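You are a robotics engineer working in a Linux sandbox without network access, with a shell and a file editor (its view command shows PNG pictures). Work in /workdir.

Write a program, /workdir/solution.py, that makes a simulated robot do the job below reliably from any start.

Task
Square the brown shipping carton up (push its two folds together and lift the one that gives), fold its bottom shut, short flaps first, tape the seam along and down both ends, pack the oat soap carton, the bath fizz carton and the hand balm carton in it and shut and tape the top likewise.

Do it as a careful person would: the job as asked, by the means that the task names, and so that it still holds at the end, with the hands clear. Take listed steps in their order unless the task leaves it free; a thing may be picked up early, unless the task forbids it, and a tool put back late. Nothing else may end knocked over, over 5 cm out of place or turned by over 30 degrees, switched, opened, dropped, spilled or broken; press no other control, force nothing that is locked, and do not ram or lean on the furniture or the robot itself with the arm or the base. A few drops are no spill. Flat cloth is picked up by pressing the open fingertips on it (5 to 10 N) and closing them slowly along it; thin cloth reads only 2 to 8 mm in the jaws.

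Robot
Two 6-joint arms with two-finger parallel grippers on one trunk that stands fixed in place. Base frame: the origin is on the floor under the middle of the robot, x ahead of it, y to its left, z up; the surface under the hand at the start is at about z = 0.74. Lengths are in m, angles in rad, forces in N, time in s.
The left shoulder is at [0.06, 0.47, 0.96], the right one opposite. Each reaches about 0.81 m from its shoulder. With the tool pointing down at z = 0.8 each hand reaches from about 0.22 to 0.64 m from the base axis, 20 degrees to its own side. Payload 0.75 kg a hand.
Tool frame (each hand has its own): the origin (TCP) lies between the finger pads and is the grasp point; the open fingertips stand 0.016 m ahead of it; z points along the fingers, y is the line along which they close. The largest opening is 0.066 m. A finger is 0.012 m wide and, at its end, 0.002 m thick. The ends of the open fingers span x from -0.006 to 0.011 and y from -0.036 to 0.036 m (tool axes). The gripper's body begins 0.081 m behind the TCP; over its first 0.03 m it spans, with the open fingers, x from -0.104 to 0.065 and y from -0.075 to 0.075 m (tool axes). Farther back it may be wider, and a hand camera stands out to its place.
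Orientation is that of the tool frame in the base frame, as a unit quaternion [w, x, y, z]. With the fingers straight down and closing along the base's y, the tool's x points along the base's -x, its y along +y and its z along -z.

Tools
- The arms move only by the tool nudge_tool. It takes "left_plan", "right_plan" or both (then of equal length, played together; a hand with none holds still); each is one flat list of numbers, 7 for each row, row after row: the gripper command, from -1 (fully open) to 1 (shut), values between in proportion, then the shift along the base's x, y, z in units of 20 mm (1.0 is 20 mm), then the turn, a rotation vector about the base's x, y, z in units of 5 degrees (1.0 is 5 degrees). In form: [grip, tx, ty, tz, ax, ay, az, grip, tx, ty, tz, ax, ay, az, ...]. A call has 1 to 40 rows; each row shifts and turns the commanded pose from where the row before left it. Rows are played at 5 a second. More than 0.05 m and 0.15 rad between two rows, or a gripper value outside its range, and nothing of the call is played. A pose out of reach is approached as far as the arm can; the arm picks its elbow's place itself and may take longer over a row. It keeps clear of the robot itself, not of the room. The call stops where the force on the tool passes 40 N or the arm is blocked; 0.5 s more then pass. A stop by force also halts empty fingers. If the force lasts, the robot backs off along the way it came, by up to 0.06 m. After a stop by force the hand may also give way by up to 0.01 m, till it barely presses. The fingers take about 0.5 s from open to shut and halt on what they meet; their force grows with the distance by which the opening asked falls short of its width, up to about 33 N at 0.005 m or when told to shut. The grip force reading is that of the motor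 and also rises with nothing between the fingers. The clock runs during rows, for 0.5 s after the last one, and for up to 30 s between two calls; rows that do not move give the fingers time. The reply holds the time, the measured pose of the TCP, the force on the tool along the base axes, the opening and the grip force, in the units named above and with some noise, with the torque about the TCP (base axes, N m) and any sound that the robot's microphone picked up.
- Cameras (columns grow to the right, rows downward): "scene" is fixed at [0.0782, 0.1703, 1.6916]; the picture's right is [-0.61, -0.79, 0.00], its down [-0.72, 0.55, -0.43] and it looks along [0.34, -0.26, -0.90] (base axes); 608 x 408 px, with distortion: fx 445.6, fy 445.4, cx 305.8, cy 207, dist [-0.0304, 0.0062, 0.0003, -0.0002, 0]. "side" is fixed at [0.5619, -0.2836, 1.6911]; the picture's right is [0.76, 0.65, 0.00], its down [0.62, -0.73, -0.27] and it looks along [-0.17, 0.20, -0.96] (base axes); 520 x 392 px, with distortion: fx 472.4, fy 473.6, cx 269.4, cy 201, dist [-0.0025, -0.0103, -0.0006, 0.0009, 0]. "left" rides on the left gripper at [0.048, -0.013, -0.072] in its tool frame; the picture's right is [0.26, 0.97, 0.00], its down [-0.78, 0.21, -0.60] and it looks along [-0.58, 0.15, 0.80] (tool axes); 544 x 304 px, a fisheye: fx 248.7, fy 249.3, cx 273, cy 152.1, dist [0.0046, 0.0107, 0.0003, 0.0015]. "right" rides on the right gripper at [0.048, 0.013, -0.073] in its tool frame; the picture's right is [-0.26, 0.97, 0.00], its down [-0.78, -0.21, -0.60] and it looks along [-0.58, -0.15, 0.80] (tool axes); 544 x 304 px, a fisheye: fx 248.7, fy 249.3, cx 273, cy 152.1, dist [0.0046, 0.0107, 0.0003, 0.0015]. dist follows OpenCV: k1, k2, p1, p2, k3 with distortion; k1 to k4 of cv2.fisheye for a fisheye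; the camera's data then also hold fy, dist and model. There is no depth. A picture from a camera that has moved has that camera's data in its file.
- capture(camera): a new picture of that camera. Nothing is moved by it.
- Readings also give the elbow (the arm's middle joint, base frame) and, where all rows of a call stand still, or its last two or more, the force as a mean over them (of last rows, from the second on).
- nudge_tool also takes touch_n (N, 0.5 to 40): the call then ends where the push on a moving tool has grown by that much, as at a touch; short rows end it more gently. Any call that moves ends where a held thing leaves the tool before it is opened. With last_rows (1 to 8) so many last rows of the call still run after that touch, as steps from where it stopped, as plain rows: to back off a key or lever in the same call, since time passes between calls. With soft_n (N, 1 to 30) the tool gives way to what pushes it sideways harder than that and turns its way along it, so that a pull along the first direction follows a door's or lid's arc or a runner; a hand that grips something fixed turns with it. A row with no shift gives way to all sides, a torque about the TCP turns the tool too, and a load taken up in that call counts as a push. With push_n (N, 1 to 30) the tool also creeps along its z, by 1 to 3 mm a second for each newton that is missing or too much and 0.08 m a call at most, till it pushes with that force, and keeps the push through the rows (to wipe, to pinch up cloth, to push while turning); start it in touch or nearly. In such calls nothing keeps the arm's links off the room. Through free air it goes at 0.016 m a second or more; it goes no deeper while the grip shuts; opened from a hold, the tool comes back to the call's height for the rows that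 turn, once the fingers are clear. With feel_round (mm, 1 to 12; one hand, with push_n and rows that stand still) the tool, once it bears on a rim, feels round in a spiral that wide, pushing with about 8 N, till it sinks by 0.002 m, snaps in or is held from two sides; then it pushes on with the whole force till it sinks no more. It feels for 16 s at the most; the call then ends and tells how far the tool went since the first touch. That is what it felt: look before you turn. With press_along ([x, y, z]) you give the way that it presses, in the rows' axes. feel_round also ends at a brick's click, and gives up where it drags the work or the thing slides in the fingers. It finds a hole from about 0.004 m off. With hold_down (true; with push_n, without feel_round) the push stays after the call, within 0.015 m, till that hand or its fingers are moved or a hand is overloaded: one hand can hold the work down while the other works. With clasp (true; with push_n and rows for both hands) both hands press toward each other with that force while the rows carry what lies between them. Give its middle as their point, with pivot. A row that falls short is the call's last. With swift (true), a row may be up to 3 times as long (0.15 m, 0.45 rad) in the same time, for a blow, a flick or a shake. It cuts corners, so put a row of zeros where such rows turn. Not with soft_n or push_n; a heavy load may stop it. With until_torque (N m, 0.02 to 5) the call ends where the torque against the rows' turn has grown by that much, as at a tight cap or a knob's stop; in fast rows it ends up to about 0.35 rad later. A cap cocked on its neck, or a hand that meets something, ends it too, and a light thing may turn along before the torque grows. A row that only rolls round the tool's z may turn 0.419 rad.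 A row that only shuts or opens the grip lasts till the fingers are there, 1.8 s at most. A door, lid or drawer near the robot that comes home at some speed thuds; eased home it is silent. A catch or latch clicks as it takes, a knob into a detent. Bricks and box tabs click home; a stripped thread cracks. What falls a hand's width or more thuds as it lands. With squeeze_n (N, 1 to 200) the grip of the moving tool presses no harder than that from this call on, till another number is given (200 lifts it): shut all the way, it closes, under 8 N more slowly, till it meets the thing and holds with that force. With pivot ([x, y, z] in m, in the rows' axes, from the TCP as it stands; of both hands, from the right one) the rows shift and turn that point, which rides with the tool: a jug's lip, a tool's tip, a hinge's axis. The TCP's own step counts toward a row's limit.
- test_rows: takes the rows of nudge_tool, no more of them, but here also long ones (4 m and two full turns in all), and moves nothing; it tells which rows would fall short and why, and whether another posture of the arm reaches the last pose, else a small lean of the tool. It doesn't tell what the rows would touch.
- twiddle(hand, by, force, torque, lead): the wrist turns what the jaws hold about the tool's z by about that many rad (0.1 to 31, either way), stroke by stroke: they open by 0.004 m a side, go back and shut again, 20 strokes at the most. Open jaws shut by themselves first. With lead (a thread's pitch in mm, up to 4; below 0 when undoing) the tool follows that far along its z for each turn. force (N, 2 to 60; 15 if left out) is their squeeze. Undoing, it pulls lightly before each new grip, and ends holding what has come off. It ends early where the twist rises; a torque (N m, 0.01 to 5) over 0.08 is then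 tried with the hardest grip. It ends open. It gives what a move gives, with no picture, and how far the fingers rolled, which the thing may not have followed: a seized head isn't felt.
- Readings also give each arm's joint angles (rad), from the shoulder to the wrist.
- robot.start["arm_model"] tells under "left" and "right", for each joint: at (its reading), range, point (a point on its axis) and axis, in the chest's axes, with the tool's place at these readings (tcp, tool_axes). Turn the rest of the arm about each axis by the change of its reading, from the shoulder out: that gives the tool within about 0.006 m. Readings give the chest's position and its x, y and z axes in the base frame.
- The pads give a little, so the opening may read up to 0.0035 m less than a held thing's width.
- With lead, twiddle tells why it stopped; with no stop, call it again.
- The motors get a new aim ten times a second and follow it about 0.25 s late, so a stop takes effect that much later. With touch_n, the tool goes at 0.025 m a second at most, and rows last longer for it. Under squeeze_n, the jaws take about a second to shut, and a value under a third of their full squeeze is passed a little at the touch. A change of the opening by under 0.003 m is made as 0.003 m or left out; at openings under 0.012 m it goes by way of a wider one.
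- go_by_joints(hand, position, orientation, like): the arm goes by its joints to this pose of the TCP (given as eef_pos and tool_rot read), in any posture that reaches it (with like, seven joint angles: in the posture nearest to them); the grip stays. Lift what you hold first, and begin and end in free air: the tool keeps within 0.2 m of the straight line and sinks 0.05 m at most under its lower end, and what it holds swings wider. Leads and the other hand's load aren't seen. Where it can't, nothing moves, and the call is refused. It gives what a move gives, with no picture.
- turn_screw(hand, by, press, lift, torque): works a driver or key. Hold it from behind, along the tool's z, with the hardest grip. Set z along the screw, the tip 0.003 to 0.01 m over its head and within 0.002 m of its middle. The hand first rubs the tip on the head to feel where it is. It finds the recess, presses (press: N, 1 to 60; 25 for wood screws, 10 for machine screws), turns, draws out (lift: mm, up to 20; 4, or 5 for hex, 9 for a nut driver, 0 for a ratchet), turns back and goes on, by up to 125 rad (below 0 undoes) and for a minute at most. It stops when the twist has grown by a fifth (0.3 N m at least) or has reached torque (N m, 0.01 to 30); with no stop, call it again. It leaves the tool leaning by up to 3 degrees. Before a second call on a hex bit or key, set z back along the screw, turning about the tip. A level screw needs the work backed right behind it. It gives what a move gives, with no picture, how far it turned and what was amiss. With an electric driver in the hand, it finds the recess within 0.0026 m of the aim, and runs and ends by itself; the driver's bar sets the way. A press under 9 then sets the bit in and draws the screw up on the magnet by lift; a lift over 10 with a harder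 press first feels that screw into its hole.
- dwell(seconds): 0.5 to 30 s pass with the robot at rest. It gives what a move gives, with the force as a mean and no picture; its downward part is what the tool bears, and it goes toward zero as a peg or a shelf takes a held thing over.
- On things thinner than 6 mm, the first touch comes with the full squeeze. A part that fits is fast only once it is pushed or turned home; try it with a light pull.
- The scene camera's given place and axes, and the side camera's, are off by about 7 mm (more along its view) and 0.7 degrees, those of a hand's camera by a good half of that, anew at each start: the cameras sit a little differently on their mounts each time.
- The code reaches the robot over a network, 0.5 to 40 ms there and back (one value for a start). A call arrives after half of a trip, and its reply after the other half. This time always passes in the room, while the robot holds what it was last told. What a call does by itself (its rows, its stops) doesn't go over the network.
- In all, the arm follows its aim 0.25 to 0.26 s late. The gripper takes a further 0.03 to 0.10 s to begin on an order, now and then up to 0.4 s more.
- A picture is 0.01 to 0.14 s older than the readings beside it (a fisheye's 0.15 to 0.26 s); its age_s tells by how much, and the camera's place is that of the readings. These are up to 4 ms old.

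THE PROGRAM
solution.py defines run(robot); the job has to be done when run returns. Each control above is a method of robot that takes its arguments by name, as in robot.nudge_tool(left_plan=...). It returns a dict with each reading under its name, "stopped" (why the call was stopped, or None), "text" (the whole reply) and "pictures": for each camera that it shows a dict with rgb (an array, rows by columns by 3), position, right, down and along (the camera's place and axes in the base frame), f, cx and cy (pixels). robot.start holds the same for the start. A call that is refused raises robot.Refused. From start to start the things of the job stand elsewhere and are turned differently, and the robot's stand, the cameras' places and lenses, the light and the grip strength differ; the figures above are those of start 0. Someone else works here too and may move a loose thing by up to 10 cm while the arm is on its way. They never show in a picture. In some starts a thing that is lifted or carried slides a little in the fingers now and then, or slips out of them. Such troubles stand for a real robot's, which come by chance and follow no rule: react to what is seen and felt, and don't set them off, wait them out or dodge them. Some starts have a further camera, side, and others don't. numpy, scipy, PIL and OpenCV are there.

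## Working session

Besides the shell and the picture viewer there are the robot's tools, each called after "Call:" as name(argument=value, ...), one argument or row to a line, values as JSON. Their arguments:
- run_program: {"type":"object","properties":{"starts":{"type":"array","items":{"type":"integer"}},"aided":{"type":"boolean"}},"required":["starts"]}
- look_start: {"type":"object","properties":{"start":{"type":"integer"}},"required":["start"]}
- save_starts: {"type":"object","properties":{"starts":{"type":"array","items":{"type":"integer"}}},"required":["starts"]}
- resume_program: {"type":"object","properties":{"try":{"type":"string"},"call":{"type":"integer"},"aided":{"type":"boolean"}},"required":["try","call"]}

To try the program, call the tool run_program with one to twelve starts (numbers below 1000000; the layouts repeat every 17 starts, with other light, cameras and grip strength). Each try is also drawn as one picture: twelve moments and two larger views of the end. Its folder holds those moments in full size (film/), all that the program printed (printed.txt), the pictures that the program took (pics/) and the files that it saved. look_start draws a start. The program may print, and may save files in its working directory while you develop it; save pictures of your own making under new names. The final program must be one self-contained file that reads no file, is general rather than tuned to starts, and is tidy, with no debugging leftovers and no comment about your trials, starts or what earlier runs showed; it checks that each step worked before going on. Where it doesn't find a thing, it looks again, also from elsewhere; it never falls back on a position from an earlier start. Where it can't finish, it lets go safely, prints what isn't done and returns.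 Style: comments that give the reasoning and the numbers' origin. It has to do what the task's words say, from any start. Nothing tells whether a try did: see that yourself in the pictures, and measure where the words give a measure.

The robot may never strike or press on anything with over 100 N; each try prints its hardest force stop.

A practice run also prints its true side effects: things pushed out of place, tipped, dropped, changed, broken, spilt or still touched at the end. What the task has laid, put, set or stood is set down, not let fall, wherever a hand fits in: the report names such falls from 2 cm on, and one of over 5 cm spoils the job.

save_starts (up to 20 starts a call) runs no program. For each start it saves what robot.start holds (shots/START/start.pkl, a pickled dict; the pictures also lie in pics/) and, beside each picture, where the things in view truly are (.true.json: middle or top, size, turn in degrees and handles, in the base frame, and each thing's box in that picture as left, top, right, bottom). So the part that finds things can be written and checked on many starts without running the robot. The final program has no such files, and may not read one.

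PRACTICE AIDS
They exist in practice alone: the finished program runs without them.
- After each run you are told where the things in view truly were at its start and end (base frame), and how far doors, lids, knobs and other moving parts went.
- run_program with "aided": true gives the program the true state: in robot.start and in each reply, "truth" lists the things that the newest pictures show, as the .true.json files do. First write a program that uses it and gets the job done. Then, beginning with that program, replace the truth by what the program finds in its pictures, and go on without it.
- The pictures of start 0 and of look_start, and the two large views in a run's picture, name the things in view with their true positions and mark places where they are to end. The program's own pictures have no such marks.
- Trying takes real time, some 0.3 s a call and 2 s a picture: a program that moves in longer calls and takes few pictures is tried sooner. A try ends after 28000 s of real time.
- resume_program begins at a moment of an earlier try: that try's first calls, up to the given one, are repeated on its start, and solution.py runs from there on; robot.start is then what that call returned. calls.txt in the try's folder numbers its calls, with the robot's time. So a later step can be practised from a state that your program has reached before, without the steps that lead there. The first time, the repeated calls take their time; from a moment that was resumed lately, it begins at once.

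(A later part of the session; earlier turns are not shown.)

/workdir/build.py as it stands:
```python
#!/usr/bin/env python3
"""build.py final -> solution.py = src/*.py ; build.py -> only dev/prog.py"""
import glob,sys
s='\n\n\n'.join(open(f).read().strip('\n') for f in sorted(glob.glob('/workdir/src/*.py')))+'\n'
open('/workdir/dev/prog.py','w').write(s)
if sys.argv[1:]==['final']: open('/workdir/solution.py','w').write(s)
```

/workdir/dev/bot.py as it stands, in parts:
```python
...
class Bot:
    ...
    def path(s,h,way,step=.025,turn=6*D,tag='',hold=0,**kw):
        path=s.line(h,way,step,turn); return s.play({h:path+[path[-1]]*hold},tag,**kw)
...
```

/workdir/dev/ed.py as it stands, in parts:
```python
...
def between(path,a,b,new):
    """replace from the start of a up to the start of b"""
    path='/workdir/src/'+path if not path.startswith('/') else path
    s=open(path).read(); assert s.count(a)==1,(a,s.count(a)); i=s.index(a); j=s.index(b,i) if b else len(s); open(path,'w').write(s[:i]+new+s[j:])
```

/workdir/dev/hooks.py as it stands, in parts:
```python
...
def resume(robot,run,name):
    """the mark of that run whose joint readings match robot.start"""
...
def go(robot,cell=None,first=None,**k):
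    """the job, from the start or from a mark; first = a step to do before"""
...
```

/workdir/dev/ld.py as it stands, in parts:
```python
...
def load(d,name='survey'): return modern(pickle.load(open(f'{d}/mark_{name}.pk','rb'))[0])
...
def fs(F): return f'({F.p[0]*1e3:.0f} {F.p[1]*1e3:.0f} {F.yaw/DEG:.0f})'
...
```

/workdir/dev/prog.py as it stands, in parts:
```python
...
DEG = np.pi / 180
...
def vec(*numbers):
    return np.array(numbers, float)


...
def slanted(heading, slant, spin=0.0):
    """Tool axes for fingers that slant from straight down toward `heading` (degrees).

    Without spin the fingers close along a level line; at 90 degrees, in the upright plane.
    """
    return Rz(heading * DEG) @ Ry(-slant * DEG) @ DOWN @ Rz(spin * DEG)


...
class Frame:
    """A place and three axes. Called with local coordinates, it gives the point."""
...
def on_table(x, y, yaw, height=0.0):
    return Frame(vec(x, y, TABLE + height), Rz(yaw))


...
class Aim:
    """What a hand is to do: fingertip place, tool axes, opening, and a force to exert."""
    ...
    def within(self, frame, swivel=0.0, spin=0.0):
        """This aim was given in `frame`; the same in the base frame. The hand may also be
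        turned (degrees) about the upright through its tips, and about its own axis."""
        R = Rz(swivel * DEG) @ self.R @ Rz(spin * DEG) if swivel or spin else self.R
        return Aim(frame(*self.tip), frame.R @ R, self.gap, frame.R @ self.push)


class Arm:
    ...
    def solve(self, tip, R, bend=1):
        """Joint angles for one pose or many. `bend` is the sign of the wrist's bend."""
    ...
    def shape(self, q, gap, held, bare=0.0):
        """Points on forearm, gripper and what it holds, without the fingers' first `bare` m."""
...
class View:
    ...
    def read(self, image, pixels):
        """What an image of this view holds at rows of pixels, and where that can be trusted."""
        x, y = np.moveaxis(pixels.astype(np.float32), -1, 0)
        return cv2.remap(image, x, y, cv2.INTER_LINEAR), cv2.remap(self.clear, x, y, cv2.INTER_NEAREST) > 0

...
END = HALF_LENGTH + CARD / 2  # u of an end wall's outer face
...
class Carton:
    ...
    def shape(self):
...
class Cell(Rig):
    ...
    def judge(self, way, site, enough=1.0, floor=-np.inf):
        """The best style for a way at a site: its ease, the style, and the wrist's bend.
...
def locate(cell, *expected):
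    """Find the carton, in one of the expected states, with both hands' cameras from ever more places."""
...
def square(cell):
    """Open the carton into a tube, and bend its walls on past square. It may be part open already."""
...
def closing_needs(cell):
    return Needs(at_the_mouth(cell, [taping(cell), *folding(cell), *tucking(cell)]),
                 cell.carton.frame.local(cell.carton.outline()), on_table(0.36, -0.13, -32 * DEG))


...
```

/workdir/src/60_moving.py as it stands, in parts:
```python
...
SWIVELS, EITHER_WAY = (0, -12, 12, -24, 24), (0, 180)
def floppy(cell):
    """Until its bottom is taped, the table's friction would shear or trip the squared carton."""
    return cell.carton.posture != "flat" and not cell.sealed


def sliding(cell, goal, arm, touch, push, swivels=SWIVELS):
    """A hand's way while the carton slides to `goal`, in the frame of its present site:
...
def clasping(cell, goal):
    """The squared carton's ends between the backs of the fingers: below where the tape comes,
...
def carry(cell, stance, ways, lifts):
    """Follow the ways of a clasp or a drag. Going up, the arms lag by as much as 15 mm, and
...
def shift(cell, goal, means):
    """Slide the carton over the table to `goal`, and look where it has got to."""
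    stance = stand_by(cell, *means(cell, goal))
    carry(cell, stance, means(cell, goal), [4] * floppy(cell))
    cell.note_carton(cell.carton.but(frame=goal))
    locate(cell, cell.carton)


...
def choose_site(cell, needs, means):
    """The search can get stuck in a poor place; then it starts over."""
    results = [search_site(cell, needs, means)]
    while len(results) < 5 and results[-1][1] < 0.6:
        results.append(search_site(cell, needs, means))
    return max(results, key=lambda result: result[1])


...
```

```bash
cd /workdir && cat dev/sh.py; cat solution.py; cat sf; cat src/62_squaring.py
```

```text
"""sh.py runs: shifts: posture, forces while held, error on leaving, where the carton was found"""
from ld import *
for r in sys.argv[1:]:
  for d in rundirs(r):
    L=open(d+'/log.txt').read().split('\n'); s=d.split('/')[-1].replace('_start','/'); o=[]
    for k,l in enumerate(L):
        if 'nu carry' in l and 'nu carry' not in L[k+1] and '|' in l:
            j=k
            while 'nu carry' in L[j-1]: j-=1
            both=[x for x in L[j:k+1] if '|' in x]
            fd=next((x for x in L[k:] if x.startswith('   find')),'')
            m=re.search(r'find (.*?) n.* off (\[.*?\]) (\S+) (?:truth (\[.*?\]))?',fd)
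            cf=next(x for x in L[j::-1] if 'confirm' in x).split(' found')[0][11:]
            if not m or cf!=m[1]: continue
            V=lambda x,key:[np.array(m.split(),float) for m in re.findall(key+r'\[([^\]]*)\]',x)]
            F=lambda x:'/'.join(f'{np.linalg.norm(v):.0f}' for v in V(x,'F'))
            dist=lambda x:np.linalg.norm(np.subtract(*V(x,' [lr]')))*1e3
            off=np.array(m[2][1:-1].split(),float)
            print(s,l.split()[0],cf[:7],'F',F(both[-3]),F(both[-2]),f'd{dist(both[-2]):.0f}','leave',F(l),'off',m[2],m[3],'<<<' if np.abs(off).max()>12 else '')
import sys; sys.path.insert(0,'/workdir/dev')
from stick import *
def run(robot):
    cell=resume(robot,'069','*')
    def first(cell):
        begin(cell)
        for slant,force,swivel in (35,5,0),(45,10,0),(55,10,0),(35,10,20),(35,7,0):
            for k in range(4):
                trial2(cell,f'{slant} {force}N sw{swivel}',['flat','steep','flat'],slant=slant,force=force,swivel=swivel,goal=on_table(.39,-.16,(-62,-95)[k%2]*DEG))
    go(robot,cell,first=first,stop=lambda what,name,cell: what!='first',patience=0)
#!/bin/bash
# sf run_startN lo hi: compact log without travel and looks
awk -v lo=$2 -v hi=$3 '/^#/{n=substr($1,2)+0} n>=lo&&n<=hi' /workdir/runs/$1/log.txt | grep -v " go \|nu init\|ca init\|nu look\|nu stand_by\|nu follow\|^MARK" | sed "s/the commanded pose.*//; s/ red .*//; s/ flaps \[0 0 0 0\].*//; s/\[-0 /[0 /g; s/ -0\([] ]\)/ 0\1/g; s/0\.\([0-9][0-9][0-9]\)/\1/g; ${G:-s/ \(bath\|cart\|hand\|oat \)\[.*//}" | cut -c1-${W:-150}
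# ======================================================================================
# Squaring the carton up, and rolling it over
# ======================================================================================

OVERBENT = 135 * DEG  # the creases spring back by some 45 degrees, so the walls go this far


def at_left_fold(out=0.0, up=0.0, push=0.0, slant=30):
    """Fingertips as a stop for the left fold. Pressed to the table, they cannot ride over it."""
    return Aim(vec(-END - out, 0, up), slanted(0, slant, -90), push=vec(push, 0, 0 if up else -4))


def at_right_fold(angle, out=0.0, up=0.0, push=0.0):
    """Fingertips on the right fold, which swings about the far end of the wall on the table.

    At first they must meet the edge of the upper layer, 9 mm up; the lower one only locks.
    """
    tip = vec(RIGHT_FOLD - 0.15, 0, 0.009 + up) + (0.15 + out) * (Ry(-angle) @ X)
    return Aim(tip, slanted(180, min(45, 22 + 0.3 * angle / DEG), 90), push=-push * X)


def in_the_notch(angle, out=0.0, press=0.0):
    """The same fold has become a corner, with a notch between the edges of its two walls."""
    return at_right_fold(angle, out, up=-0.005).but(push=-press * vec(0.25, 0, 1))


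def squaring_needs(cell):
    stages = [Carton(BASE, "lying", skew=90 * DEG - angle) for angle in DEG * vec(2, 20, 40, 90, 135)]
    rising = [in_the_notch(angle) for angle in np.linspace(0, OVERBENT, 4)[1:]]
    return Needs([Way(cell.left, [at_left_fold(0.04, 0.1), at_left_fold(0.012), at_left_fold(slant=38)], SWIVELS[:3], EITHER_WAY),
                  Way(cell.right, [at_right_fold(0, 0.03, 0.1), at_right_fold(0, 0.012), *rising], SWIVELS[:3], EITHER_WAY)],
                 np.vstack([stage.outline() for stage in stages]), on_table(0.39, -0.16, -85 * DEG))


def prise_open(cell, stance):
    """Push the folds together and lift the right one, until the layers part."""
    left, right = cell.arms

    def squeeze(angle, force, up):
        stance.move({left: at_left_fold(push=force), right: at_right_fold(angle * DEG, up=up, push=force)}, step=0.005, rest=2)
        if max(length(arm.tip - arm.aim.tip) for arm in cell.arms) > 0.02:
            raise Trouble("a fingertip slipped off its fold")
        return length(right.tip - left.tip)

    # The layer's edge is 3.5 mm thick, which is too fine for the pictures: feel for the table.
    stance.move({left: at_left_fold(0.012, 0.02), right: at_right_fold(0, 0.015, 0.02)})
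    stance.move({left: at_left_fold(0.007, 0.005), right: at_right_fold(0, 0.015, -0.002)}, step=0.005)
    for up in -0.0065, -0.008, -0.0095, -0.011:
        stance.move({left: at_left_fold(0.006), right: at_right_fold(0, 0.015, up).but(push=-5 * Z)}, step=0.003, rest=2)
        if right.force[2] > 9:
            break
    level = stance.tip(right)[2] - 0.0007  # the fingers' own give
    for height, force in (0, 19), (0.001, 22), (-0.001, 22), (0, 26), (0.0015, 26), (-0.0015, 26):
        stance.move({left: at_left_fold(0.003), right: at_right_fold(0, 0.005, level + height)}, step=0.005, rest=2)
        cell.trim(right, within=0.0005, tries=4, only=Z)
        stance.move({right: at_right_fold(0, -0.006, level + height)}, step=0.004, rest=0)
        squeeze(0, 8, level + height)
        span = squeeze(0, force, level + height)
        # The folds come 5 mm closer by 20 degrees, unless the carton only tilts as a whole.
        if squeeze(20, 0.7 * force, level + height) < span - 0.0027:
            return
        squeeze(0, 8, level + height)
    raise Trouble("the fold did not give")


def square(cell):
    """Open the carton into a tube, and bend its walls on past square. It may be part open already."""
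    left, right = cell.arms
    needs, flat = squaring_needs(cell), cell.carton.posture == "flat"
    if not flat:
        bring(cell, needs, least=0.05)
    elif not bring(cell, needs, dragging, least=0.55) and not bring(cell, needs, steering, least=0.4):
        # It has to be turned, which takes both hands, but lies out of their reach.
        bring(cell, Needs(steering(cell, cell.carton.frame), Carton(BASE).outline(), needs.usual), dragging)
        bring(cell, needs, steering)
    stance = stand_by(cell, *needs.ways)
    if flat:
        prise_open(cell, stance)
        opened = 20 * DEG
    else:
        opened = min(90 * DEG - cell.carton.skew, 80 * DEG)
        stance.move({left: at_left_fold(0.012, 0.02), right: in_the_notch(opened, 0.025)}, rest=2)
        cell.trim(left, right)
        stance.move({left: [at_left_fold(0.007, 0.003), at_left_fold(0.004)],
                     right: [in_the_notch(opened, out) for out in (0.01, 0)]}, step=0.004)
    # The left hand leans back as its wall comes up. Then it has to leave, and the right one
    # pins the carton to the table.
    rising = [(at_left_fold(push=5, slant=slant), at_right_fold(angle * DEG, up=up, push=push)) for angle, slant, up, push
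              in ((30, 30, 0, 5), (45, 33, 0, 5), (60, 36, 0, 5), (72, 38, -0.003, 4), (85, 38, -0.005, 4)) if angle * DEG > opened]
    rising.append((rising[-1][0], in_the_notch(85 * DEG, press=14)))
    stance.move(dict(zip(cell.arms, map(list, zip(*rising)))), step=0.005, rest=2)
    if length(right.tip - right.aim.tip) > 0.02:
        raise Trouble("the walls did not come up")
    cell.bear(right, Z)
    stance.move({left: [at_left_fold(0.005, 0.003, slant=38), at_left_fold(0.03, 0.03, slant=38), at_left_fold(0.09, 0.25)]}, rest=0)
    stance.move({right: [in_the_notch(angle, press=press) for angle, press in zip(np.linspace(85 * DEG, OVERBENT, 9),
                                                                                  np.linspace(14, 8, 9))]}, step=0.007, rest=20)
    stance.move({right: [in_the_notch(angle, out) for angle, out in zip(np.linspace(OVERBENT, 70 * DEG, 7),
                                                                        np.geomspace(0.001, 0.06, 7))]}, step=0.01)
    cell.note_carton(Carton(stance.site, "lying", skew=4 * DEG))
    locate(cell, cell.carton)


def rolling(cell):
    """Ways for two hands that clasp the end walls, lift the carton 20 mm clear, and roll it.

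    A quarter turn stands it up, and half a turn takes it from bottom up to upright. The fingertips
    pass on only some 0.03 N m, so the axis has to go nearly through the centre of gravity. That lies
    63 mm above a shut bottom, by the card's areas; at 74 mm, the hands just keep off the table.
    """
    carton, above = cell.carton, 0.074
    if carton.lies:
        sense = -1 if carton.posture == "bottom near" else 1
        axis = vec(HALF_WIDTH * np.sin(carton.skew), sense * (DEPTH / 2 - above), HALF_WIDTH + CARD / 2)
        angles = -sense * np.arange(0, 91, 15)
    else:
        axis, angles = vec(0, 0, carton.rim - above), -np.arange(90, 271, 15)
    around = (carton.frame.local(carton.outline()) - axis) @ Rx((angles[0] - angles) * DEG)
    depths = -around[..., 2].min(1)
    heights = np.maximum.accumulate(depths) + 0.02
    stages = [(angles[0], axis[2]), *zip(angles, heights), (angles[-1], depths[-1] + CARD / 2)]
    ways = []
    for arm in cell.arms:
        # The hands point 9 degrees down from square at their walls. The joints' friction may take 4 N off the push.
        along = [Aim(vec(axis[0] + arm.side * END, axis[1], height),
                     turned(carton.skew * Rx(angle * DEG) @ Y) @ slanted(90 + 90 * arm.side, 81, -arm.side * angle),
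                     push=-11 * arm.side * X) for angle, height in stages]
        coming, going = ([aim.but(push=0 * X).shifted(vec(arm.side * out, 0, up))
                          for out, up in ((0.05, 0.1), (0.015, 0.003), (0, 0))] for aim in (along[0], along[-1]))
        ways.append(Way(arm, coming + along + going[::-1], spins=(0, -90 * arm.side, 180)))
    swept = np.vstack([points + (*axis[:2], height) for points, height in zip(around[::2], heights[::2])])
    return Needs(ways, swept, on_table(0.37, -0.2, -90 * DEG))


def shut_postures(frame):
    return [Carton(frame, "bottom up", SHUT, taped=True), *(Carton(frame, posture) for posture in ("upright", *FALLEN))]


def roll(cell):
    bring(cell, rolling(cell))
    stance = stand_by(cell, *rolling(cell).ways)
    ways = rolling(cell).ways
    carry(cell, stance, ways, [4, 6, 8])
    frame = stance.site @ Frame((ways[0].aims[-3].tip + ways[1].aims[-3].tip) / 2 * (1, 1, 0), np.eye(3))
    expected = shut_postures(frame) if cell.sealed else [Carton(frame, "bottom up", skew=cell.carton.skew)]
    cell.things["carton"] += expected[0].blocks()
    locate(cell, *expected)
```

```bash
cd /workdir && python3 - <<'E'
import sys; sys.path.insert(0,'/workdir/dev')
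from ed import *
between('src/60_moving.py','def clasping(','def carry(','''def clasping(cell, goal):
    """The squared carton's ends between the backs of the fingers: clear of the tape, and so high
    that the hands' rails pass over the flaps.

    Lying open, it shears back toward flat until a wall meets a finger's back, which slopes by
    23 degrees. So the right hand then stands steeper, and holds it within 4 degrees of square.
    Once tape has made the walls stiff, steep fingertips would dig into the card and catch.
    """
    carton = cell.carton
    height = max(0.085, carton.shape()[..., 2].max() - 0.1) - 0.01 * (carton.posture == "upright")
    lean = height * np.tan(carton.skew) * carton.lies
    usual = 35 if floppy(cell) else 45, SWIVELS
    holds = usual, (27, SWIVELS[:3]) if carton.posture == "lying" else usual
    return [sliding(cell, goal, arm, Aim(vec(lean + arm.side * END, 0, height), slanted(90 + 90 * arm.side, slant, 90 * arm.side)),
                    -7 * arm.side * X, swivels) for arm, (slant, swivels) in zip(cell.arms, holds)]


''')
E
sed -n 44,62p src/60_moving.py; ./build.py
cat > solution.py <<'E'
import sys; sys.path.insert(0,'/workdir/dev')
from hooks import *
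def run(robot):
    cell=resume(robot,'069','*')
    def first(cell):
        locate(cell,cell.carton); home=cell.carton.frame
        sites=[choose_site(cell,closing_needs(cell),clasping)[0],home,on_table(.39,-.16,-62*DEG),on_table(.39,-.16,-95*DEG)]
        for k in range(16):
            shift(cell,sites[k%4],clasping)
    go(robot,cell,first=first,stop=lambda what,name,cell: what!='first',patience=0,goods=1)
E
cat dev/ed.py
```

```text
    23 degrees. So the right hand then stands steeper, and holds it within 4 degrees of square.
    """
    carton = cell.carton
    height = max(0.085, carton.shape()[..., 2].max() - 0.1)
    lean = height * np.tan(carton.skew) * carton.lies
    holds = (35, SWIVELS), ((27, SWIVELS[:3]) if carton.posture == "lying" else (35, SWIVELS))
    return [sliding(cell, goal, arm, Aim(vec(lean + arm.side * END, 0, height), slanted(90 + 90 * arm.side, slant, 90 * arm.side)),
                    -7 * arm.side * X, swivels) for arm, (slant, swivels) in zip(cell.arms, holds)]


def carry(cell, stance, ways, lifts):
    """Follow the ways of a clasp or a drag. Going up, the arms lag by as much as 15 mm, and
    unequally. So at each of the aims numbered in `lifts`, their heights are put right."""
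    def follow(first, last, **options):
        stance.move({way.arm: way.aims[first:last] for way in ways}, **options)

    follow(1, 2, rest=2)
    cell.trim(*stance.styles)
    follow(2, 4, step=0.005)
def sub(path,old,new,n=1):
    path='/workdir/src/'+path if not path.startswith('/') else path
    s=open(path).read(); assert s.count(old)>=1,(path,old); assert n!=1 or s.count(old)==1,(path,old,s.count(old)); open(path,'w').write(s.replace(old,new))
def between(path,a,b,new):
    """replace from the start of a up to the start of b"""
    path='/workdir/src/'+path if not path.startswith('/') else path
    s=open(path).read(); assert s.count(a)==1,(a,s.count(a)); i=s.index(a); j=s.index(b,i) if b else len(s); open(path,'w').write(s[:i]+new+s[j:])Traceback (most recent call last):
  File "<stdin>", line 3, in <module>
  File "/workdir/dev/ed.py", line 7, in between
    s=open(path).read(); assert s.count(a)==1,(a,s.count(a)); i=s.index(a); j=s.index(b,i) if b else len(s); open(path,'w').write(s[:i]+new+s[j:])
      ~~~~^^^^^^
FileNotFoundError: [Errno 2] No such file or directory: '/workdir/src/src/60_moving.py'
```

Call:
resume_program(
  try="069_start1",
  call=823,
  aided=true,
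)

```text
start 1: the program ran to its end; ended at 1707 s after 371 calls; force stops 0; side effects: none; picture: runs/079_start1/film.png
truly, at the start (base frame, m): brown shipping carton middle [0.395, -0.142, 0.742], turned -52.0 degrees; oat soap carton middle [0.567, 0.205, 0.764], turned 145.0 degrees; brown shipping carton inside top [0.36, -0.17, 0.818], turned -52.0 degrees; bath fizz carton middle [0.507, 0.147, 0.768], turned 145.0 degrees; hand balm carton middle [0.465, 0.078, 0.765], turned 145.0 degrees; brown shipping carton front bottom flap middle [0.325, -0.197, 0.742], turned to 0.0 degrees (shut 90.0, open 0.0); brown shipping carton left wall middle [0.373, -0.115, 0.748], turned to 2.0 degrees (shut 90.0, open 0.0); brown shipping carton left bottom flap middle [0.306, -0.167, 0.748], turned to 0.0 degrees (shut 90.0, open 0.0); brown shipping carton back wall middle [0.487, -0.261, 0.751], turned to 178.0 degrees (shut 90.0, open 0.0); brown shipping carton back bottom flap middle [0.417, -0.315, 0.751], turned to 0.0 degrees (shut 90.0, open 0.0); brown shipping carton left top flap middle [0.44, -0.062, 0.748], turned to 0.0 degrees (shut 90.0, open 0.0); brown shipping carton front top flap middle [0.465, -0.088, 0.742], turned to 0.0 degrees (shut 90.0, open 0.0); brown shipping carton right wall middle [0.509, -0.288, 0.744], turned to 2.0 degrees (shut 90.0, open 0.0); brown shipping carton right bottom flap middle [0.442, -0.341, 0.744], turned to -0.0 degrees (shut 90.0, open 0.0); brown shipping carton back top flap middle [0.557, -0.206, 0.751], turned to 0.0 degrees (shut 90.0, open 0.0); brown shipping carton right top flap middle [0.576, -0.236, 0.744], turned to -0.0 degrees (shut 90.0, open 0.0)
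truly, at the end (base frame, m): brown shipping carton middle [0.473, -0.137, 0.792], turned -86.0 degrees; oat soap carton middle [0.418, -0.115, 0.762], turned -175.0 degrees; brown shipping carton inside top [0.396, -0.143, 0.748], turned -86.0 degrees; bath fizz carton middle [0.413, -0.17, 0.766], turned -175.0 degrees; hand balm carton middle [0.399, -0.135, 0.798], turned -175.0 degrees; brown shipping carton left top flap middle [0.388, -0.033, 0.877], turned to 1.2 degrees (shut 90.0, open 0.0); brown shipping carton right top flap middle [0.405, -0.255, 0.877], turned to 0.1 degrees (shut 90.0, open 0.0); brown shipping carton back top flap middle [0.32, -0.151, 0.881], turned to 0.6 degrees (shut 90.0, open 0.0); brown shipping carton left wall middle [0.388, -0.032, 0.792], turned to 88.9 degrees (shut 90.0, open 0.0); brown shipping carton front top flap middle [0.473, -0.137, 0.881], turned to -0.1 degrees (shut 90.0, open 0.0); brown shipping carton right wall middle [0.404, -0.256, 0.792], turned to 88.9 degrees (shut 90.0, open 0.0); brown shipping carton back wall middle [0.32, -0.151, 0.792], turned to 91.1 degrees (shut 90.0, open 0.0); brown shipping carton left bottom flap middle [0.392, -0.07, 0.745], turned to 89.7 degrees (shut 90.0, open 0.0); brown shipping carton right bottom flap middle [0.401, -0.218, 0.745], turned to 89.7 degrees (shut 90.0, open 0.0); brown shipping carton back bottom flap middle [0.358, -0.148, 0.742], turned to 90.0 degrees (shut 90.0, open 0.0); green work board middle [0.513, 0.145, 0.744], turned 145.0 degrees
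truly, parts that move: brown shipping carton front bottom flap turns from 90 (shut) to 0 (open) degrees: 0 at the start, 0 to 90.3 on the way, 90 at the end; brown shipping carton left wall turns from 90 (shut) to 0 (open) degrees: 2 at the start, 2 to 88.9 on the way, 88.9 at the end; brown shipping carton left bottom flap turns from 90 (shut) to 0 (open) degrees: 0 at the start, 0 to 90 on the way, 89.7 at the end; brown shipping carton back wall turns from 90 (shut) to 0 (open) degrees: 178 at the start, 91.1 to 178 on the way, 91.1 at the end; brown shipping carton back bottom flap turns from 90 (shut) to 0 (open) degrees: 0 at the start, 0 to 90.3 on the way, 90 at the end; brown shipping carton left top flap turns from 90 (shut) to 0 (open) degrees: 0 at the start, -0.7 to 5 on the way, 1.2 at the end; brown shipping carton front top flap turns from 90 (shut) to 0 (open) degrees: 0 at the start, -0.1 to 0 on the way, -0.1 at the end; brown shipping carton right wall turns from 90 (shut) to 0 (open) degrees: 2 at the start, 2 to 88.9 on the way, 88.9 at the end
stopped at 1194
calls 1194 t 1706 wall 569
```

```bash
cd /workdir && python3 - <<'E'
import sys; sys.path.insert(0,'/workdir/dev')
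from ed import *
between('60_moving.py','def clasping(','def carry(','''def clasping(cell, goal):
    """The squared carton's ends between the backs of the fingers: clear of the tape, and so high
    that the hands' rails pass over the flaps.

    Lying open, it shears back toward flat until a wall meets a finger's back, which slopes by
    23 degrees. So the right hand then stands steeper, and holds it within 4 degrees of square.
    Once tape has made the walls stiff, steep fingertips would dig into the card and catch.
    """
    carton = cell.carton
    height = max(0.085, carton.shape()[..., 2].max() - 0.1) - 0.01 * (carton.posture == "upright")
    lean = height * np.tan(carton.skew) * carton.lies
    usual = 35 if floppy(cell) else 45, SWIVELS
    holds = usual, (27, SWIVELS[:3]) if carton.posture == "lying" else usual
    return [sliding(cell, goal, arm, Aim(vec(lean + arm.side * END, 0, height), slanted(90 + 90 * arm.side, slant, 90 * arm.side)),
                    -7 * arm.side * X, swivels) for arm, (slant, swivels) in zip(cell.arms, holds)]


''')
E
./build.py && grep -c "35 if floppy" dev/prog.py; cd dev; python3 sh.py 079
```

```text
1
079/1 #845 upright F 10/7 11/8 d231 leave 3/5 off [-20 -14] -4.0 <<<
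079/1 #868 upright F 9/7 9/6 d229 leave 3/1 off [1 -3] -0.0 
079/1 #891 upright F 11/8 11/7 d229 leave 3/1 off [-18 -3] 0.9 <<<
079/1 #914 upright F 10/8 11/9 d230 leave 4/3 off [1 -3] 0.2 
079/1 #937 upright F 10/6 8/6 d230 leave 2/4 off [1 -0] -0.4 
079/1 #959 upright F 14/10 14/9 d229 leave 3/2 off [-21 5] 6.0 <<<
079/1 #982 upright F 12/9 11/8 d231 leave 4/3 off [1 1] -0.2 
079/1 #1005 upright F 12/8 11/9 d229 leave 2/2 off [2 -2] 0.2 
079/1 #1027 upright F 11/5 11/6 d229 leave 3/2 off [-22 -14] -6.4 <<<
079/1 #1051 upright F 11/9 11/10 d229 leave 2/2 off [1 -1] 0.1 
079/1 #1073 upright F 9/8 11/8 d229 leave 4/3 off [-22 -1] 1.3 <<<
079/1 #1096 upright F 11/8 11/6 d230 leave 1/1 off [1 -2] 0.9 
079/1 #1119 upright F 9/6 9/6 d230 leave 3/6 off [-1 1] -1.2 
079/1 #1142 upright F 13/9 12/9 d230 leave 3/1 off [-21 4] 6.6 <<<
079/1 #1163 upright F 12/8 12/9 d229 leave 3/2 off [2 -1] -0.4 
079/1 #1185 upright F 13/9 13/9 d229 leave 2/1 off [-20 14] 9.0 <<<
```

Call:
resume_program(
  try="069_start1",
  call=823,
  aided=true,
)

```text
start 1: the program ran to its end; ended at 1703 s after 368 calls; force stops 0; side effects: none; picture: runs/080_start1/film.png
truly, at the start (base frame, m): brown shipping carton middle [0.395, -0.142, 0.742], turned -52.0 degrees; oat soap carton middle [0.567, 0.205, 0.764], turned 145.0 degrees; brown shipping carton inside top [0.36, -0.17, 0.818], turned -52.0 degrees; bath fizz carton middle [0.507, 0.147, 0.768], turned 145.0 degrees; hand balm carton middle [0.465, 0.078, 0.765], turned 145.0 degrees; brown shipping carton front bottom flap middle [0.325, -0.197, 0.742], turned to 0.0 degrees (shut 90.0, open 0.0); brown shipping carton left wall middle [0.373, -0.115, 0.748], turned to 2.0 degrees (shut 90.0, open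 0.0); brown shipping carton left bottom flap middle [0.306, -0.167, 0.748], turned to 0.0 degrees (shut 90.0, open 0.0); brown shipping carton back wall middle [0.487, -0.261, 0.751], turned to 178.0 degrees (shut 90.0, open 0.0); brown shipping carton back bottom flap middle [0.417, -0.315, 0.751], turned to 0.0 degrees (shut 90.0, open 0.0); brown shipping carton left top flap middle [0.44, -0.062, 0.748], turned to 0.0 degrees (shut 90.0, open 0.0); brown shipping carton front top flap middle [0.465, -0.088, 0.742], turned to 0.0 degrees (shut 90.0, open 0.0); brown shipping carton right wall middle [0.509, -0.288, 0.744], turned to 2.0 degrees (shut 90.0, open 0.0); brown shipping carton right bottom flap middle [0.442, -0.341, 0.744], turned to -0.0 degrees (shut 90.0, open 0.0); brown shipping carton back top flap middle [0.557, -0.206, 0.751], turned to 0.0 degrees (shut 90.0, open 0.0); brown shipping carton right top flap middle [0.576, -0.236, 0.744], turned to -0.0 degrees (shut 90.0, open 0.0)
truly, at the end (base frame, m): brown shipping carton middle [0.456, -0.169, 0.792], turned -96.0 degrees; oat soap carton middle [0.405, -0.14, 0.762], turned 175.0 degrees; bath fizz carton middle [0.391, -0.191, 0.766], turned 175.0 degrees; hand balm carton middle [0.381, -0.157, 0.799], turned 175.0 degrees; brown shipping carton right top flap middle [0.368, -0.274, 0.877], turned to -0.0 degrees (shut 90.0, open 0.0); brown shipping carton left top flap middle [0.39, -0.051, 0.877], turned to -0.7 degrees (shut 90.0, open 0.0); brown shipping carton right wall middle [0.368, -0.274, 0.792], turned to 88.9 degrees (shut 90.0, open 0.0); brown shipping carton left wall middle [0.39, -0.052, 0.792], turned to 88.9 degrees (shut 90.0, open 0.0); brown shipping carton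 back top flap middle [0.303, -0.157, 0.881], turned to 0.7 degrees (shut 90.0, open 0.0); brown shipping carton front top flap middle [0.456, -0.169, 0.881], turned to -0.1 degrees (shut 90.0, open 0.0); brown shipping carton right bottom flap middle [0.371, -0.236, 0.745], turned to 89.7 degrees (shut 90.0, open 0.0); brown shipping carton left bottom flap middle [0.387, -0.09, 0.745], turned to 89.7 degrees (shut 90.0, open 0.0); brown shipping carton back wall middle [0.303, -0.157, 0.792], turned to 91.1 degrees (shut 90.0, open 0.0); green work board middle [0.513, 0.145, 0.744], turned 145.0 degrees; brown shipping carton back bottom flap middle [0.341, -0.16, 0.742], turned to 90.0 degrees (shut 90.0, open 0.0); red tape gun middle [0.497, -0.618, 0.769], turned 7.0 degrees
truly, parts that move: brown shipping carton front bottom flap turns from 90 (shut) to 0 (open) degrees: 0 at the start, 0 to 90.3 on the way, 90.3 at the end; brown shipping carton left wall turns from 90 (shut) to 0 (open) degrees: 2 at the start, 2 to 88.9 on the way, 88.9 at the end; brown shipping carton left bottom flap turns from 90 (shut) to 0 (open) degrees: 0 at the start, 0 to 90 on the way, 89.7 at the end; brown shipping carton back wall turns from 90 (shut) to 0 (open) degrees: 178 at the start, 91.1 to 178 on the way, 91.1 at the end; brown shipping carton back bottom flap turns from 90 (shut) to 0 (open) degrees: 0 at the start, 0 to 90.3 on the way, 90 at the end; brown shipping carton left top flap turns from 90 (shut) to 0 (open) degrees: 0 at the start, -0.7 to 0 on the way, -0.7 at the end; brown shipping carton front top flap turns from 90 (shut) to 0 (open) degrees: 0 at the start, -0.1 to 0 on the way, -0.1 at the end; brown shipping carton right wall turns from 90 (shut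) to 0 (open) degrees: 2 at the start, 2 to 88.9 on the way, 88.9 at the end
stopped at 1191
calls 1191 t 1703 wall 537
```

```bash
cd /workdir/dev; python3 sh.py 080
```

```text
080/1 #845 upright F 6/8 4/8 d231 leave 4/1 off [1 4] -2.3 
080/1 #866 upright F 12/9 12/9 d230 leave 3/1 off [0 1] -0.6 
080/1 #889 upright F 7/8 5/8 d230 leave 3/1 off [4 5] -2.9 
080/1 #912 upright F 10/8 11/8 d230 leave 4/1 off [-0 -1] -0.6 
080/1 #935 upright F 4/6 3/7 d229 leave 3/2 off [0 2] -2.3 
080/1 #958 upright F 13/10 13/10 d230 leave 3/2 off [2 -2] 0.1 
080/1 #981 upright F 4/7 4/7 d231 leave 4/2 off [0 6] -2.8 
080/1 #1002 upright F 10/8 10/8 d230 leave 3/3 off [-1 -1] -0.2 
080/1 #1025 upright F 4/8 3/7 d230 leave 2/2 off [4 3] -4.2 
080/1 #1048 upright F 12/9 12/9 d230 leave 5/1 off [1 -0] -0.2 
080/1 #1071 upright F 8/9 6/8 d230 leave 3/2 off [2 2] -3.4 
080/1 #1092 upright F 11/10 11/9 d231 leave 4/2 off [0 -0] -0.5 
080/1 #1114 upright F 5/7 3/7 d230 leave 3/2 off [1 1] -3.0 
080/1 #1136 upright F 10/9 10/9 d230 leave 4/2 off [2 -2] -0.2 
080/1 #1159 upright F 5/8 5/7 d230 leave 4/2 off [2 3] -2.4 
080/1 #1182 upright F 10/8 10/8 d230 leave 3/2 off [0 -1] -0.7 
```

```bash
cd /workdir; cat src/68_packing.py
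```

```text
# ======================================================================================
# Packing. Only the left hand reaches the goods and only the right one the carton's inside,
# so each pack is handed on by way of a spot on the table.
# ======================================================================================

STAGING = Frame(vec(-0.21, -0.03, 0), Rz(90 * DEG))  # in the carton's frame
GENTLY = 9  # newtons: a hard grip would dent the packs

# The hand (187 x 150 mm) is wider than the carton. Its rail goes in along u, and it slants so
# that the bracket stays above the far flap. That leaves room for two packs side by side, with
# the third on top, all clear of the circles that the short flaps will sweep.
# For each pack: the fingertips' last place in the carton's frame, the hand's slant, and how
# far down the fingers hold the pack.
BERTHS = {"oat soap carton": (vec(-0.031, 0.038, 0.039), 25, 0.013),
          "bath fizz carton": (vec(0.029, 0.038, 0.039), 25, 0.017),
          "hand balm carton": (vec(0.0, 0.016, 0.066), 10, 0.018)}


def at_the_good(arm, name, half, slant, depth=0.02, along=0.0):
    """The way down to a pack, in a frame at its middle. The first aim gives a good view of it."""
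    grip = Aim(vec(along, 0, half[2] - depth), slanted(0, slant), min(WIDEST, 2 * half[1] + 0.016))
    return Way(arm, [grip.shifted(grip.R @ vec(0.02, 0, -0.1)), grip.shifted((depth + 0.015) * Z), grip], touches=(name,))


def at_the_berth(cell, name, half):
    """The right hand's ways to the pack and into the carton.

    It grips the pack so far off its middle that this ends 6 mm short of the far wall. On the
    way down, first the pack keeps off the far flap's edge, then the rail off the short flap's,
    and then the pack off its neighbour.
    """
    (u, v, z), slant, depth = BERTHS[name]
    middle = min(v, HALF_WIDTH - CARD / 2 - 0.006 - half[0])
    shy, aside = min(middle, 0.012), 0.005 * np.sign(u)
    tips = ((u - aside, v - shy, 0.24), (u - aside, v - shy, 0.18), (u - aside, v, 0.15), (u - aside, v, 0.088),
            (u + aside, v, 0.075), (u + aside, v, z), (u, v, z))
    return (at_the_good(cell.right, name, half, slant, depth, v - middle),
            Way(cell.right, [Aim(vec(*tip), slanted(90, slant)) for tip in tips]))


def packing_needs(cell):
    ways = []
    for name, (_, size) in GOODS.items():
        staged = Frame(STAGING(0, 0, size[2] / 2), STAGING.R)
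        fetching, stowing = at_the_berth(cell, name, size / 2)
        ways += [stowing] + [replace(way, aims=[aim.within(staged) for aim in way.aims], touches=("carton", *GOODS))
                             for way in (fetching, replace(at_the_good(cell.left, name, size / 2, 15), swivels=EITHER_WAY))]
    spot = Block(vec(-0.075, -0.035, 0), vec(0.075, 0.035, 0.01), STAGING)
    return Needs(ways, np.vstack([cell.carton.frame.local(cell.carton.outline()), spot.skin()]), on_table(0.37, -0.26, -90 * DEG))


def on_the_board(cell, middle):
    return bool(cell.things["board"][0].distance(middle) < 0.025)


def spot_good(cell, name):
    """Find a pack on the table, near where it was last: with the nearer hand, then with both."""
    near, views = cell.things[name][0].frame.p, []
    arms = sorted(cell.arms, key=lambda arm: length(arm.shoulder - near))
    floor = TABLE + BOARD[2] * on_the_board(cell, near)
    for reach, lookers in (0.06, arms[:1] * 2), (0.15, arms), (0.25, arms), (0.4, arms):
        for arm in lookers:
            views += cell.look(arm, near, 0.2 + reach / 2, views)
        good = find_good(views, name, near, reach, floor, cell.carton.frame.world(cell.carton.shape()))
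        if good:
            cell.things[name] = [good]
            return good
    raise Trouble(f"cannot find the {name}")


def either_end(cell, way, frame):
    """A pack is the same from both ends: the ease of the better one, and the frame turned to it."""
    return max(((min(1, cell.judge(way, site)[0]), site) for site in (frame, Frame(frame.p, frame.R @ Rz(np.pi)))),
               key=lambda choice: choice[0])


def pick_up(cell, name, way, site):
    """Grip a pack and lift it. Returns its frame in the tool's axes."""
    arm, half = way.arm, cell.things[name][0].half
    stance = Stance(cell, site, way)
    stance.site = still_there(View(cell, arm), site, cuboid(2 * half), name)
    stance.move({arm: way.aims[1]}, rest=2)
    cell.trim(arm)
    still_there(View(cell, arm), stance.site, cuboid(2 * half), name)
    stance.move({arm: way.aims[2]}, step=0.005, rest=2, touch_n=A_TOUCH)
    cell.trim(arm)
    cell.grip(arm, 0, squeeze_n=GENTLY)
    if abs(arm.gap - 2 * half[1]) > 0.006:
        raise Trouble(f"the fingers missed the {name}")
    grip = arm.frame.inverse() @ stance.site
    del cell.things[name]
    arm.cargo, arm.held, arm.put_back = name, Block(-half, half, grip).skin(), partial(set_down, cell, way, stance.site, half, grip)
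    cell.move({arm: arm.aim.shifted(0.07 * Z)}, step=0.012)
    return grip


def let_go(cell, arm, half, grip):
    """Open the fingers just enough, and note where that leaves the pack."""
    cell.things[arm.cargo] = [Block(-half, half, arm.frame @ grip)]
    arm.forget_held()
    cell.grip(arm, min(WIDEST, 2 * half[1] + 0.012))


def set_down(cell, way, site, half, grip):
    arm, (_, near, down) = way.arm, (aim.but(gap=0) for aim in way.aims)
    stance = Stance(cell, site, replace(way, aims=[down.shifted(0.07 * Z), near, down]))
    for aim, step in (near, 0.012), (down.shifted(0.001 * Z), 0.006):
        stance.move({arm: aim}, step=step, rest=2)
        cell.trim(arm)
    let_go(cell, arm, half, grip)
    cell.move({arm: arm.aim.shifted(0.08 * Z)}, rest=0)


def staging(cell, name, *frames):
    """The left hand's way with the least slant that reaches a pack at all these frames: the
    ease, the way, and the frames turned to their better ends."""
    choices = []
    for slant in 0, 15, 25, 35:
        way = at_the_good(cell.left, name, cell.things[name][0].half, slant)
        eases, sites = zip(*(either_end(cell, way, frame) for frame in frames))
        choices.append((min(eases) - slant / 200, way, *sites))
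    return max(choices, key=lambda choice: choice[0])


def stage(cell, name):
    """The left hand takes a pack to the staging spot."""
    good, needs = cell.things.pop(name)[0], packing_needs(cell)
    ready = cell.ease(needs, cell.carton.frame) > 0.4  # the pack itself may lie on the spot
    cell.things[name] = [good]
    if not ready:
        bring(cell, needs)
    _, way, source, goal = staging(cell, name, good.frame, cell.carton.frame @ Frame(STAGING(0, 0, good.half[2]), STAGING.R))
    set_down(cell, way, goal, good.half, pick_up(cell, name, way, source))


def draw_out(cell, name, fetching):
    """A pack lies too near to something to be gripped: slide it clear under a fingertip or its back."""
    good, choices = cell.things[name][0], []
    around = cell.blocks(name, "table", *["board"] * on_the_board(cell, good.frame.p))
    for reach, heading in itertools.product((0.04, 0.08, 0.12), np.arange(0, 360, 30) * DEG):
        step = reach * Rz(heading) @ X
        goal = good.frame @ Frame(step, np.eye(3))
        path = [clearance(good.skin() + part * (goal.p - good.frame.p), around) for part in np.linspace(0, 1, 5)]
        then = max(either_end(cell, fetching, goal)[0], staging(cell, name, goal)[0] - 0.3)
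        if min(path[1:]) < min(path[0], 0.005) or then < 0.3:
            continue
        for arm, R in itertools.product(cell.arms, (slanted(0, 10), slanted(0, 44, -90))):
            touch = Aim(good.half * Z - 0.006 * unit(step), R)  # pressed behind its middle, it does not tip over
            aims = [touch.shifted(0.08 * Z), touch.shifted(0.012 * Z), touch.but(push=-5 * Z),
                    touch.but(push=-5 * Z).shifted(step), touch.shifted(step), touch.shifted(step + 0.08 * Z)]
            way = Way(arm, aims, tuple(range(0, 360, 30)), EITHER_WAY, (name,))
            ease, style, _ = cell.judge(way, good.frame, floor=0.1)
            choices += [(min(then, 2 * ease) - 3 * reach, way, goal)] if style else []
    if not choices:
        raise Trouble(f"the {name} is boxed in")
    _, way, goal = max(choices, key=lambda choice: choice[0])
    stance = Stance(cell, good.frame, way)
    stance.move({way.arm: way.aims[1]}, rest=2)
    cell.trim(way.arm)
    stance.move({way.arm: way.aims[2]}, step=0.004, rest=2)
    cell.bear(way.arm, Z)
    cell.things[name] = [Block(-good.half, good.half, goal)]
    stance.move({way.arm: way.aims[3:]}, step=0.008)


def stow(cell, name, fetching, stowing, site):
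    """The right hand takes a pack into the carton."""
    right, half = cell.right, cell.things[name][0].half
    grip = pick_up(cell, name, fetching, site)
    stance = stand_by(cell, stowing)
    cell.trim(right)
    stance.move({right: stowing.aims[1:5]}, step=0.01, rest=2)
    cell.trim(right, only=stance.site.R @ X)
    stance.move({right: stowing.aims[5:]}, step=0.005, rest=2)
    let_go(cell, right, half, grip)
    stance.move({right: [stowing.aims[k].but(gap=right.aim.gap) for k in (3, 0)]}, step=0.012, rest=0)
    locate(cell, cell.carton)


def lies_inside(cell, name):
    """Whether the pack's colour shows on the carton's floor, seen from straight above."""
    carton = cell.carton
    views = cell.look(cell.right, carton.frame(0, 0, 0.05), 0.3, cone=0.15)
    found = patches(painted(views, GOODS[name][0]), carton.frame.p, 0.12, TABLE + 0.05)
    return any((np.abs(carton.frame.local(patch.mean(0))[:2]) < (HALF_LENGTH, HALF_WIDTH)).all() for patch in found)


def pack(cell, name):
    """Take a pack one leg further: to the staging spot, into the carton, or off the list."""
    if cell.carton.blocks()[0].distance(cell.things[name][0].frame.p) < 0.05 and lies_inside(cell, name):
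        del cell.things[name]
        return cell.packed.append(name)
    good = spot_good(cell, name)
    fetching, stowing = at_the_berth(cell, name, good.half)
    ease, site = either_end(cell, fetching, good.frame)
    if ease > 0.15 and cell.judge(stowing, cell.carton.frame)[0] > 0.15:
        stow(cell, name, fetching, stowing, site)
    elif ease > 0.15:
        bring(cell, packing_needs(cell))
    elif staging(cell, name, good.frame)[0] > 0:
        stage(cell, name)
    else:
        draw_out(cell, name, fetching)
```

```bash
cd /workdir && W=210 G='s/x/x/' ./sf 069_start9 1000 1060
```

```text
   confirm upright found 0.85 off [-1.4 0.5] 0.2 truth [-5 1] 1.5
#1005 nu stow:2157 t1419 r[357 -253 815] e[-1 -2 0][0 0 0] F[-2 -2 -1] w51 
#1006 nu stow:2158 t1420 r[359 -251 814] e[1 1 -1][0 0 0] F[-2 -2 0] w51 
#1007 nu stow:2159 t1423 r[357 -255 777] e[1 1 -2][0 0 0] F[2 2 -3] w51 
#1008 nu let_go:2086 t1424 r[356 -255 777] e[0 1 -2][0 0 0] F[2 1 -2] w64 
#1009 nu stow:2161 t1428 r[343 -251 980] e[0 2 0][0 0 0] F[0 0 -2] w64 
   find upright n2 (0.06,) found 0.76 at [309 -256] -124.7 off [-4 -1] -1.0 truth [-5 0] 0.3 h0.1 skew -1.3
#1018 ca peek:47 t1435   C[369, -304, 792] y-125 t90 bB90 bT0 bW91 fB90 fT-0 lB90 lT-1 lW89 rB91 rT0 rW89 bath[364, 153, 768] y149 t0 hand[327, 082, 765] y149 t0 oat [341, -256, 762] y146 t6
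STEP packing the oat soap carton pack wall 1379s
#1022 ca peek:47 t1437   C[369, -304, 792] y-125 t90 bB90 bT0 bW91 fB90 fT-0 lB90 lT-1 lW89 rB91 rT0 rW89 bath[364, 153, 768] y149 t0 hand[327, 082, 765] y149 t0 oat [341, -256, 762] y146 t6
STEP packing the bath fizz carton pack wall 1382s
#1029 nu pick_up:2065 t1474 l[373 173 900] e[3 0 2][0 0 0] F[0 0 0] w64 
   there bath [0.4 0.9 -0.3] -0.4 truth [1 5 1] 0.8
#1034 nu pick_up:2067 t1481 l[367 159 804] e[2 1 0][0 0 0] F[-2 2 2] w64 
#1035 nu pick_up:2068 t1482 l[365 156 804] e[0 -1 0][0 0 0] F[0 -1 1] w64 
   there bath [-1.0 -0.4 -0.1] -0.2 truth [0 5 1] 0.6
#1038 nu pick_up:2070 t1486 l[361 158 768] e[-4 0 -2][0 0 0] F[0 1 0] w64 
#1039 nu pick_up:2071 t1487 l[367 157 770] e[2 -1 1][0 0 0] F[-1 2 1] w64 
#1040 nu pick_up:2071 t1488 l[367 157 770] e[2 -1 0][0 0 0] F[0 0 0] w64 
#1041 nu pick_up:2072 t1491 l[365 158 769] e[1 0 0][0 0 0] F[1 -1 2] w47 
#1042 nu pick_up:2078 t1492 l[364 160 836] e[-1 2 -3][1 1 0] F[1 0 -3] w47 
REFUSED go_by_joints:551 the robot refused a move: it found no way there; nothing moved
PRINT Trouble while packing the bath fizz carton: the robot refused a move: it found no way there; nothing moved
#1043 ca peek:47 t1492   C[369, -304, 792] y-125 t90 bB90 bT0 bW91 fB90 fT-0 lB90 lT-1 lW89 rT0 rW89 bath[363, 155, 836] y149 t0 hand[327, 082, 765] y149 t0 oat [341, -256, 762] y146 t6
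```

```bash
cd /workdir/dev && cat ld.py | head -60; ls ../runs/069_start9/mark_10*; cat > a.py <<'E'
exec(open('/workdir/dev/ld.py').read())
import pickle
cell,s=pickle.load(open('/workdir/runs/069_start9/mark_1043.pk','rb'))
arm=cell.left; print(arm.q/DEG)
name='bath fizz carton'
way,src,half,grip=arm.put_back.args[1:]
goal=cell.carton.frame @ Frame(STAGING(0, 0, half[2]), STAGING.R)
print(fs(src),fs(goal),way.aims[0].R[:,2])
for g in goal,Frame(goal.p,goal.R@Rz(np.pi)):
    print(cell.judge(way,g))
    a=way.aims[0].within(g)
    for b in 1,-1: print(arm.solve(a.tip,a.R,b)/DEG)
E
python3 a.py; grep -h REFUSED ../runs/06[5-9]*/log.txt | sort | uniq -c
```

```text
import sys,os; sys.path.insert(0,'/workdir/dev'); os.makedirs('/tmp/dry',exist_ok=True); os.chdir('/tmp/dry')
from hooks import *
import glob
def rundirs(r): return sorted(glob.glob(f'/workdir/runs/{r}*'))
def last(): return sorted(glob.glob('/workdir/runs/*'),key=os.path.getmtime)[-1]
def load(d,name='survey'): return modern(pickle.load(open(f'{d}/mark_{name}.pk','rb'))[0])
def views_of(d,lo=0,hi=9999): return [pickle.load(open(p,'rb')) for p in sorted(glob.glob(d+'/v0*.pkl')) if lo<=int(p.split('/')[-1][1:5])<=hi]
def truth_of(views): return {k:t for v in views for k,t in v.truth.items()}
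def sheet(ims,cols,scale=1,name='/workdir/v/m.png'):
    ims=[cv2.resize(i,None,fx=scale,fy=scale,interpolation=cv2.INTER_AREA if scale<1 else cv2.INTER_CUBIC) for i in ims]
    H=max(i.shape[0] for i in ims);W=max(i.shape[1] for i in ims)
    ims=[cv2.copyMakeBorder(i,0,H-i.shape[0],0,W-i.shape[1],0) for i in ims]
    while len(ims)%cols: ims.append(np.zeros_like(ims[0]))
    cv2.imwrite(name,np.vstack([np.hstack(ims[i:i+cols]) for i in range(0,len(ims),cols)]))
def bgr(v,label=None):
    im=v.rgb[...,::-1].copy()
    if label is not None: cv2.putText(im,str(label),(4,16),0,.55,(0,255,255),1)
    return im
def survey_data():
    for d in rundirs('042')+rundirs('043'):
        rig,views,P=load(d)
        for v in views: v.develop()
        yield d.split('start')[-1],rig,views,P,truth_of(views)
def fr(t): return Frame(vec(*t['centre']),Rz(t['yaw']*DEG))
def draw(v,shape,scale=1.5,im=None,col=(0,0,255),behind=()):
    if im is None: im=cv2.resize(v.rgb[...,::-1],None,fx=scale,fy=scale,interpolation=cv2.INTER_CUBIC)
    P=points_on(shape,*stations(shape,.005))[0]
    P=P[~hidden(v.eye.p,P,np.array([*shape,*behind]))&(v.eye.local(P)[:,2]>.02)]
    for u in v.pixels(P): cv2.circle(im,tuple(int(round(c*16)) for c in (u+.5)*scale-.5),12,col,-1,cv2.LINE_AA,4)
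    return im
def why(cell,needs,site):
    o=[]
    for n_,way in enumerate(needs.ways):
        arm=way.arm; e,style,b=cell.judge(way,site); aims=[a.within(site,*style) for a in way.aims]
        room,b=arm.best_bend(aims); q=np.array([arm.solve(a.tip,a.R,b) for a in aims])-arm.errors[:6]
        m=np.minimum(q-LOWEST,HIGHEST-q); m[:,4]=np.minimum(m[:,4],abs(q[:,4])); k,j=np.unravel_index(m.argmin(),m.shape)
        w=[(room/10/DEG,f'{arm.name[0]}{n_}.{k}q{j+1}')]
        for k,a in enumerate(aims):
            P=arm.shape(arm.solve(a.tip,a.R,b),a.gap,way.held,bare=.03)
            if way.load[1]: w.append((arm.reserve(arm.solve(a.tip,a.R,b),way.load)/.8,f'r{n_}.{k}-stall'))
            w+=[(clearance(P,B)/.015,f'{arm.name[0]}{n_}.{k}-{n[:5]}') for n,B in cell.things.items() if n not in way.touches]
        o.append(min(w))
    o+=[(clearance(site.world(needs.swept),B)/.015,f'C-{n[:5]}') for n,B in cell.things.items() if n not in ('carton','table')]
    return ' '.join(f'{n}:{e:.1f}' for e,n in sorted(o)[:3] if e<1) or 'ok'
def fs(F): return f'({F.p[0]*1e3:.0f} {F.p[1]*1e3:.0f} {F.yaw/DEG:.0f})'
def plan_view(cell,extra=(),name='/workdir/v/m.png',ret=False):
    im=np.full((600,900,3),255,np.uint8); px=lambda p:(int(350-p[1]*700),int(600-p[0]*700))
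    for n,B in cell.things.items():
        if n=='table': continue
        for b in B:
            for p in b.skin(.01):
                if p[2]>.735: cv2.circle(im,px(p),0,(0,0,0) if p[2]<.77 else(190,190,190),-1)
    for P,col in extra:
        for p in P: cv2.circle(im,px(p),1,col,-1)
    if ret: return im
    cv2.imwrite(name,im)
../runs/069_start9/mark_1018.pk
../runs/069_start9/mark_1022.pk
../runs/069_start9/mark_1043.pk
[  49.7339   14.2144  118.3608  160.9658  -25.9206 -144.7745]
(365 158 -30) (403 -66 -35) [ 0.4226  0.     -0.9063]
(np.float64(1.2976759404752125), (0, 0), 1)
[ 64.0983  37.3187  77.1163 -17.1511  44.7637  39.4405]
[  64.0983   37.3187   77.1163  162.8489  -44.7637 -140.5595]
(np.float64(-0.9758503027307636), (0, 0), 1)
[  53.0942   73.0478   11.2181    8.8118  119.3075 -158.8591]
[  53.0942   73.0478   11.2181 -171.1882 -119.3075   21.1409]
      3 REFUSED go_by_joints:546 the tape gun slipped out of the right hand
      1 REFUSED go_by_joints:551 the bath fizz carton slipped out of the right hand
      1 REFUSED go_by_joints:551 the robot refused a move: it found no way there; nothing moved
      1 REFUSED go_by_joints:551 the tape gun slipped out of the right hand
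      1 REFUSED pick_up:2078 the hand balm carton slipped out of the left hand
      2 REFUSED return_gun:1763 the robot refused a move: it found no way there; nothing moved
      4 REFUSED run_tape:1808 the robot refused a move: it found no way there; nothing moved
```

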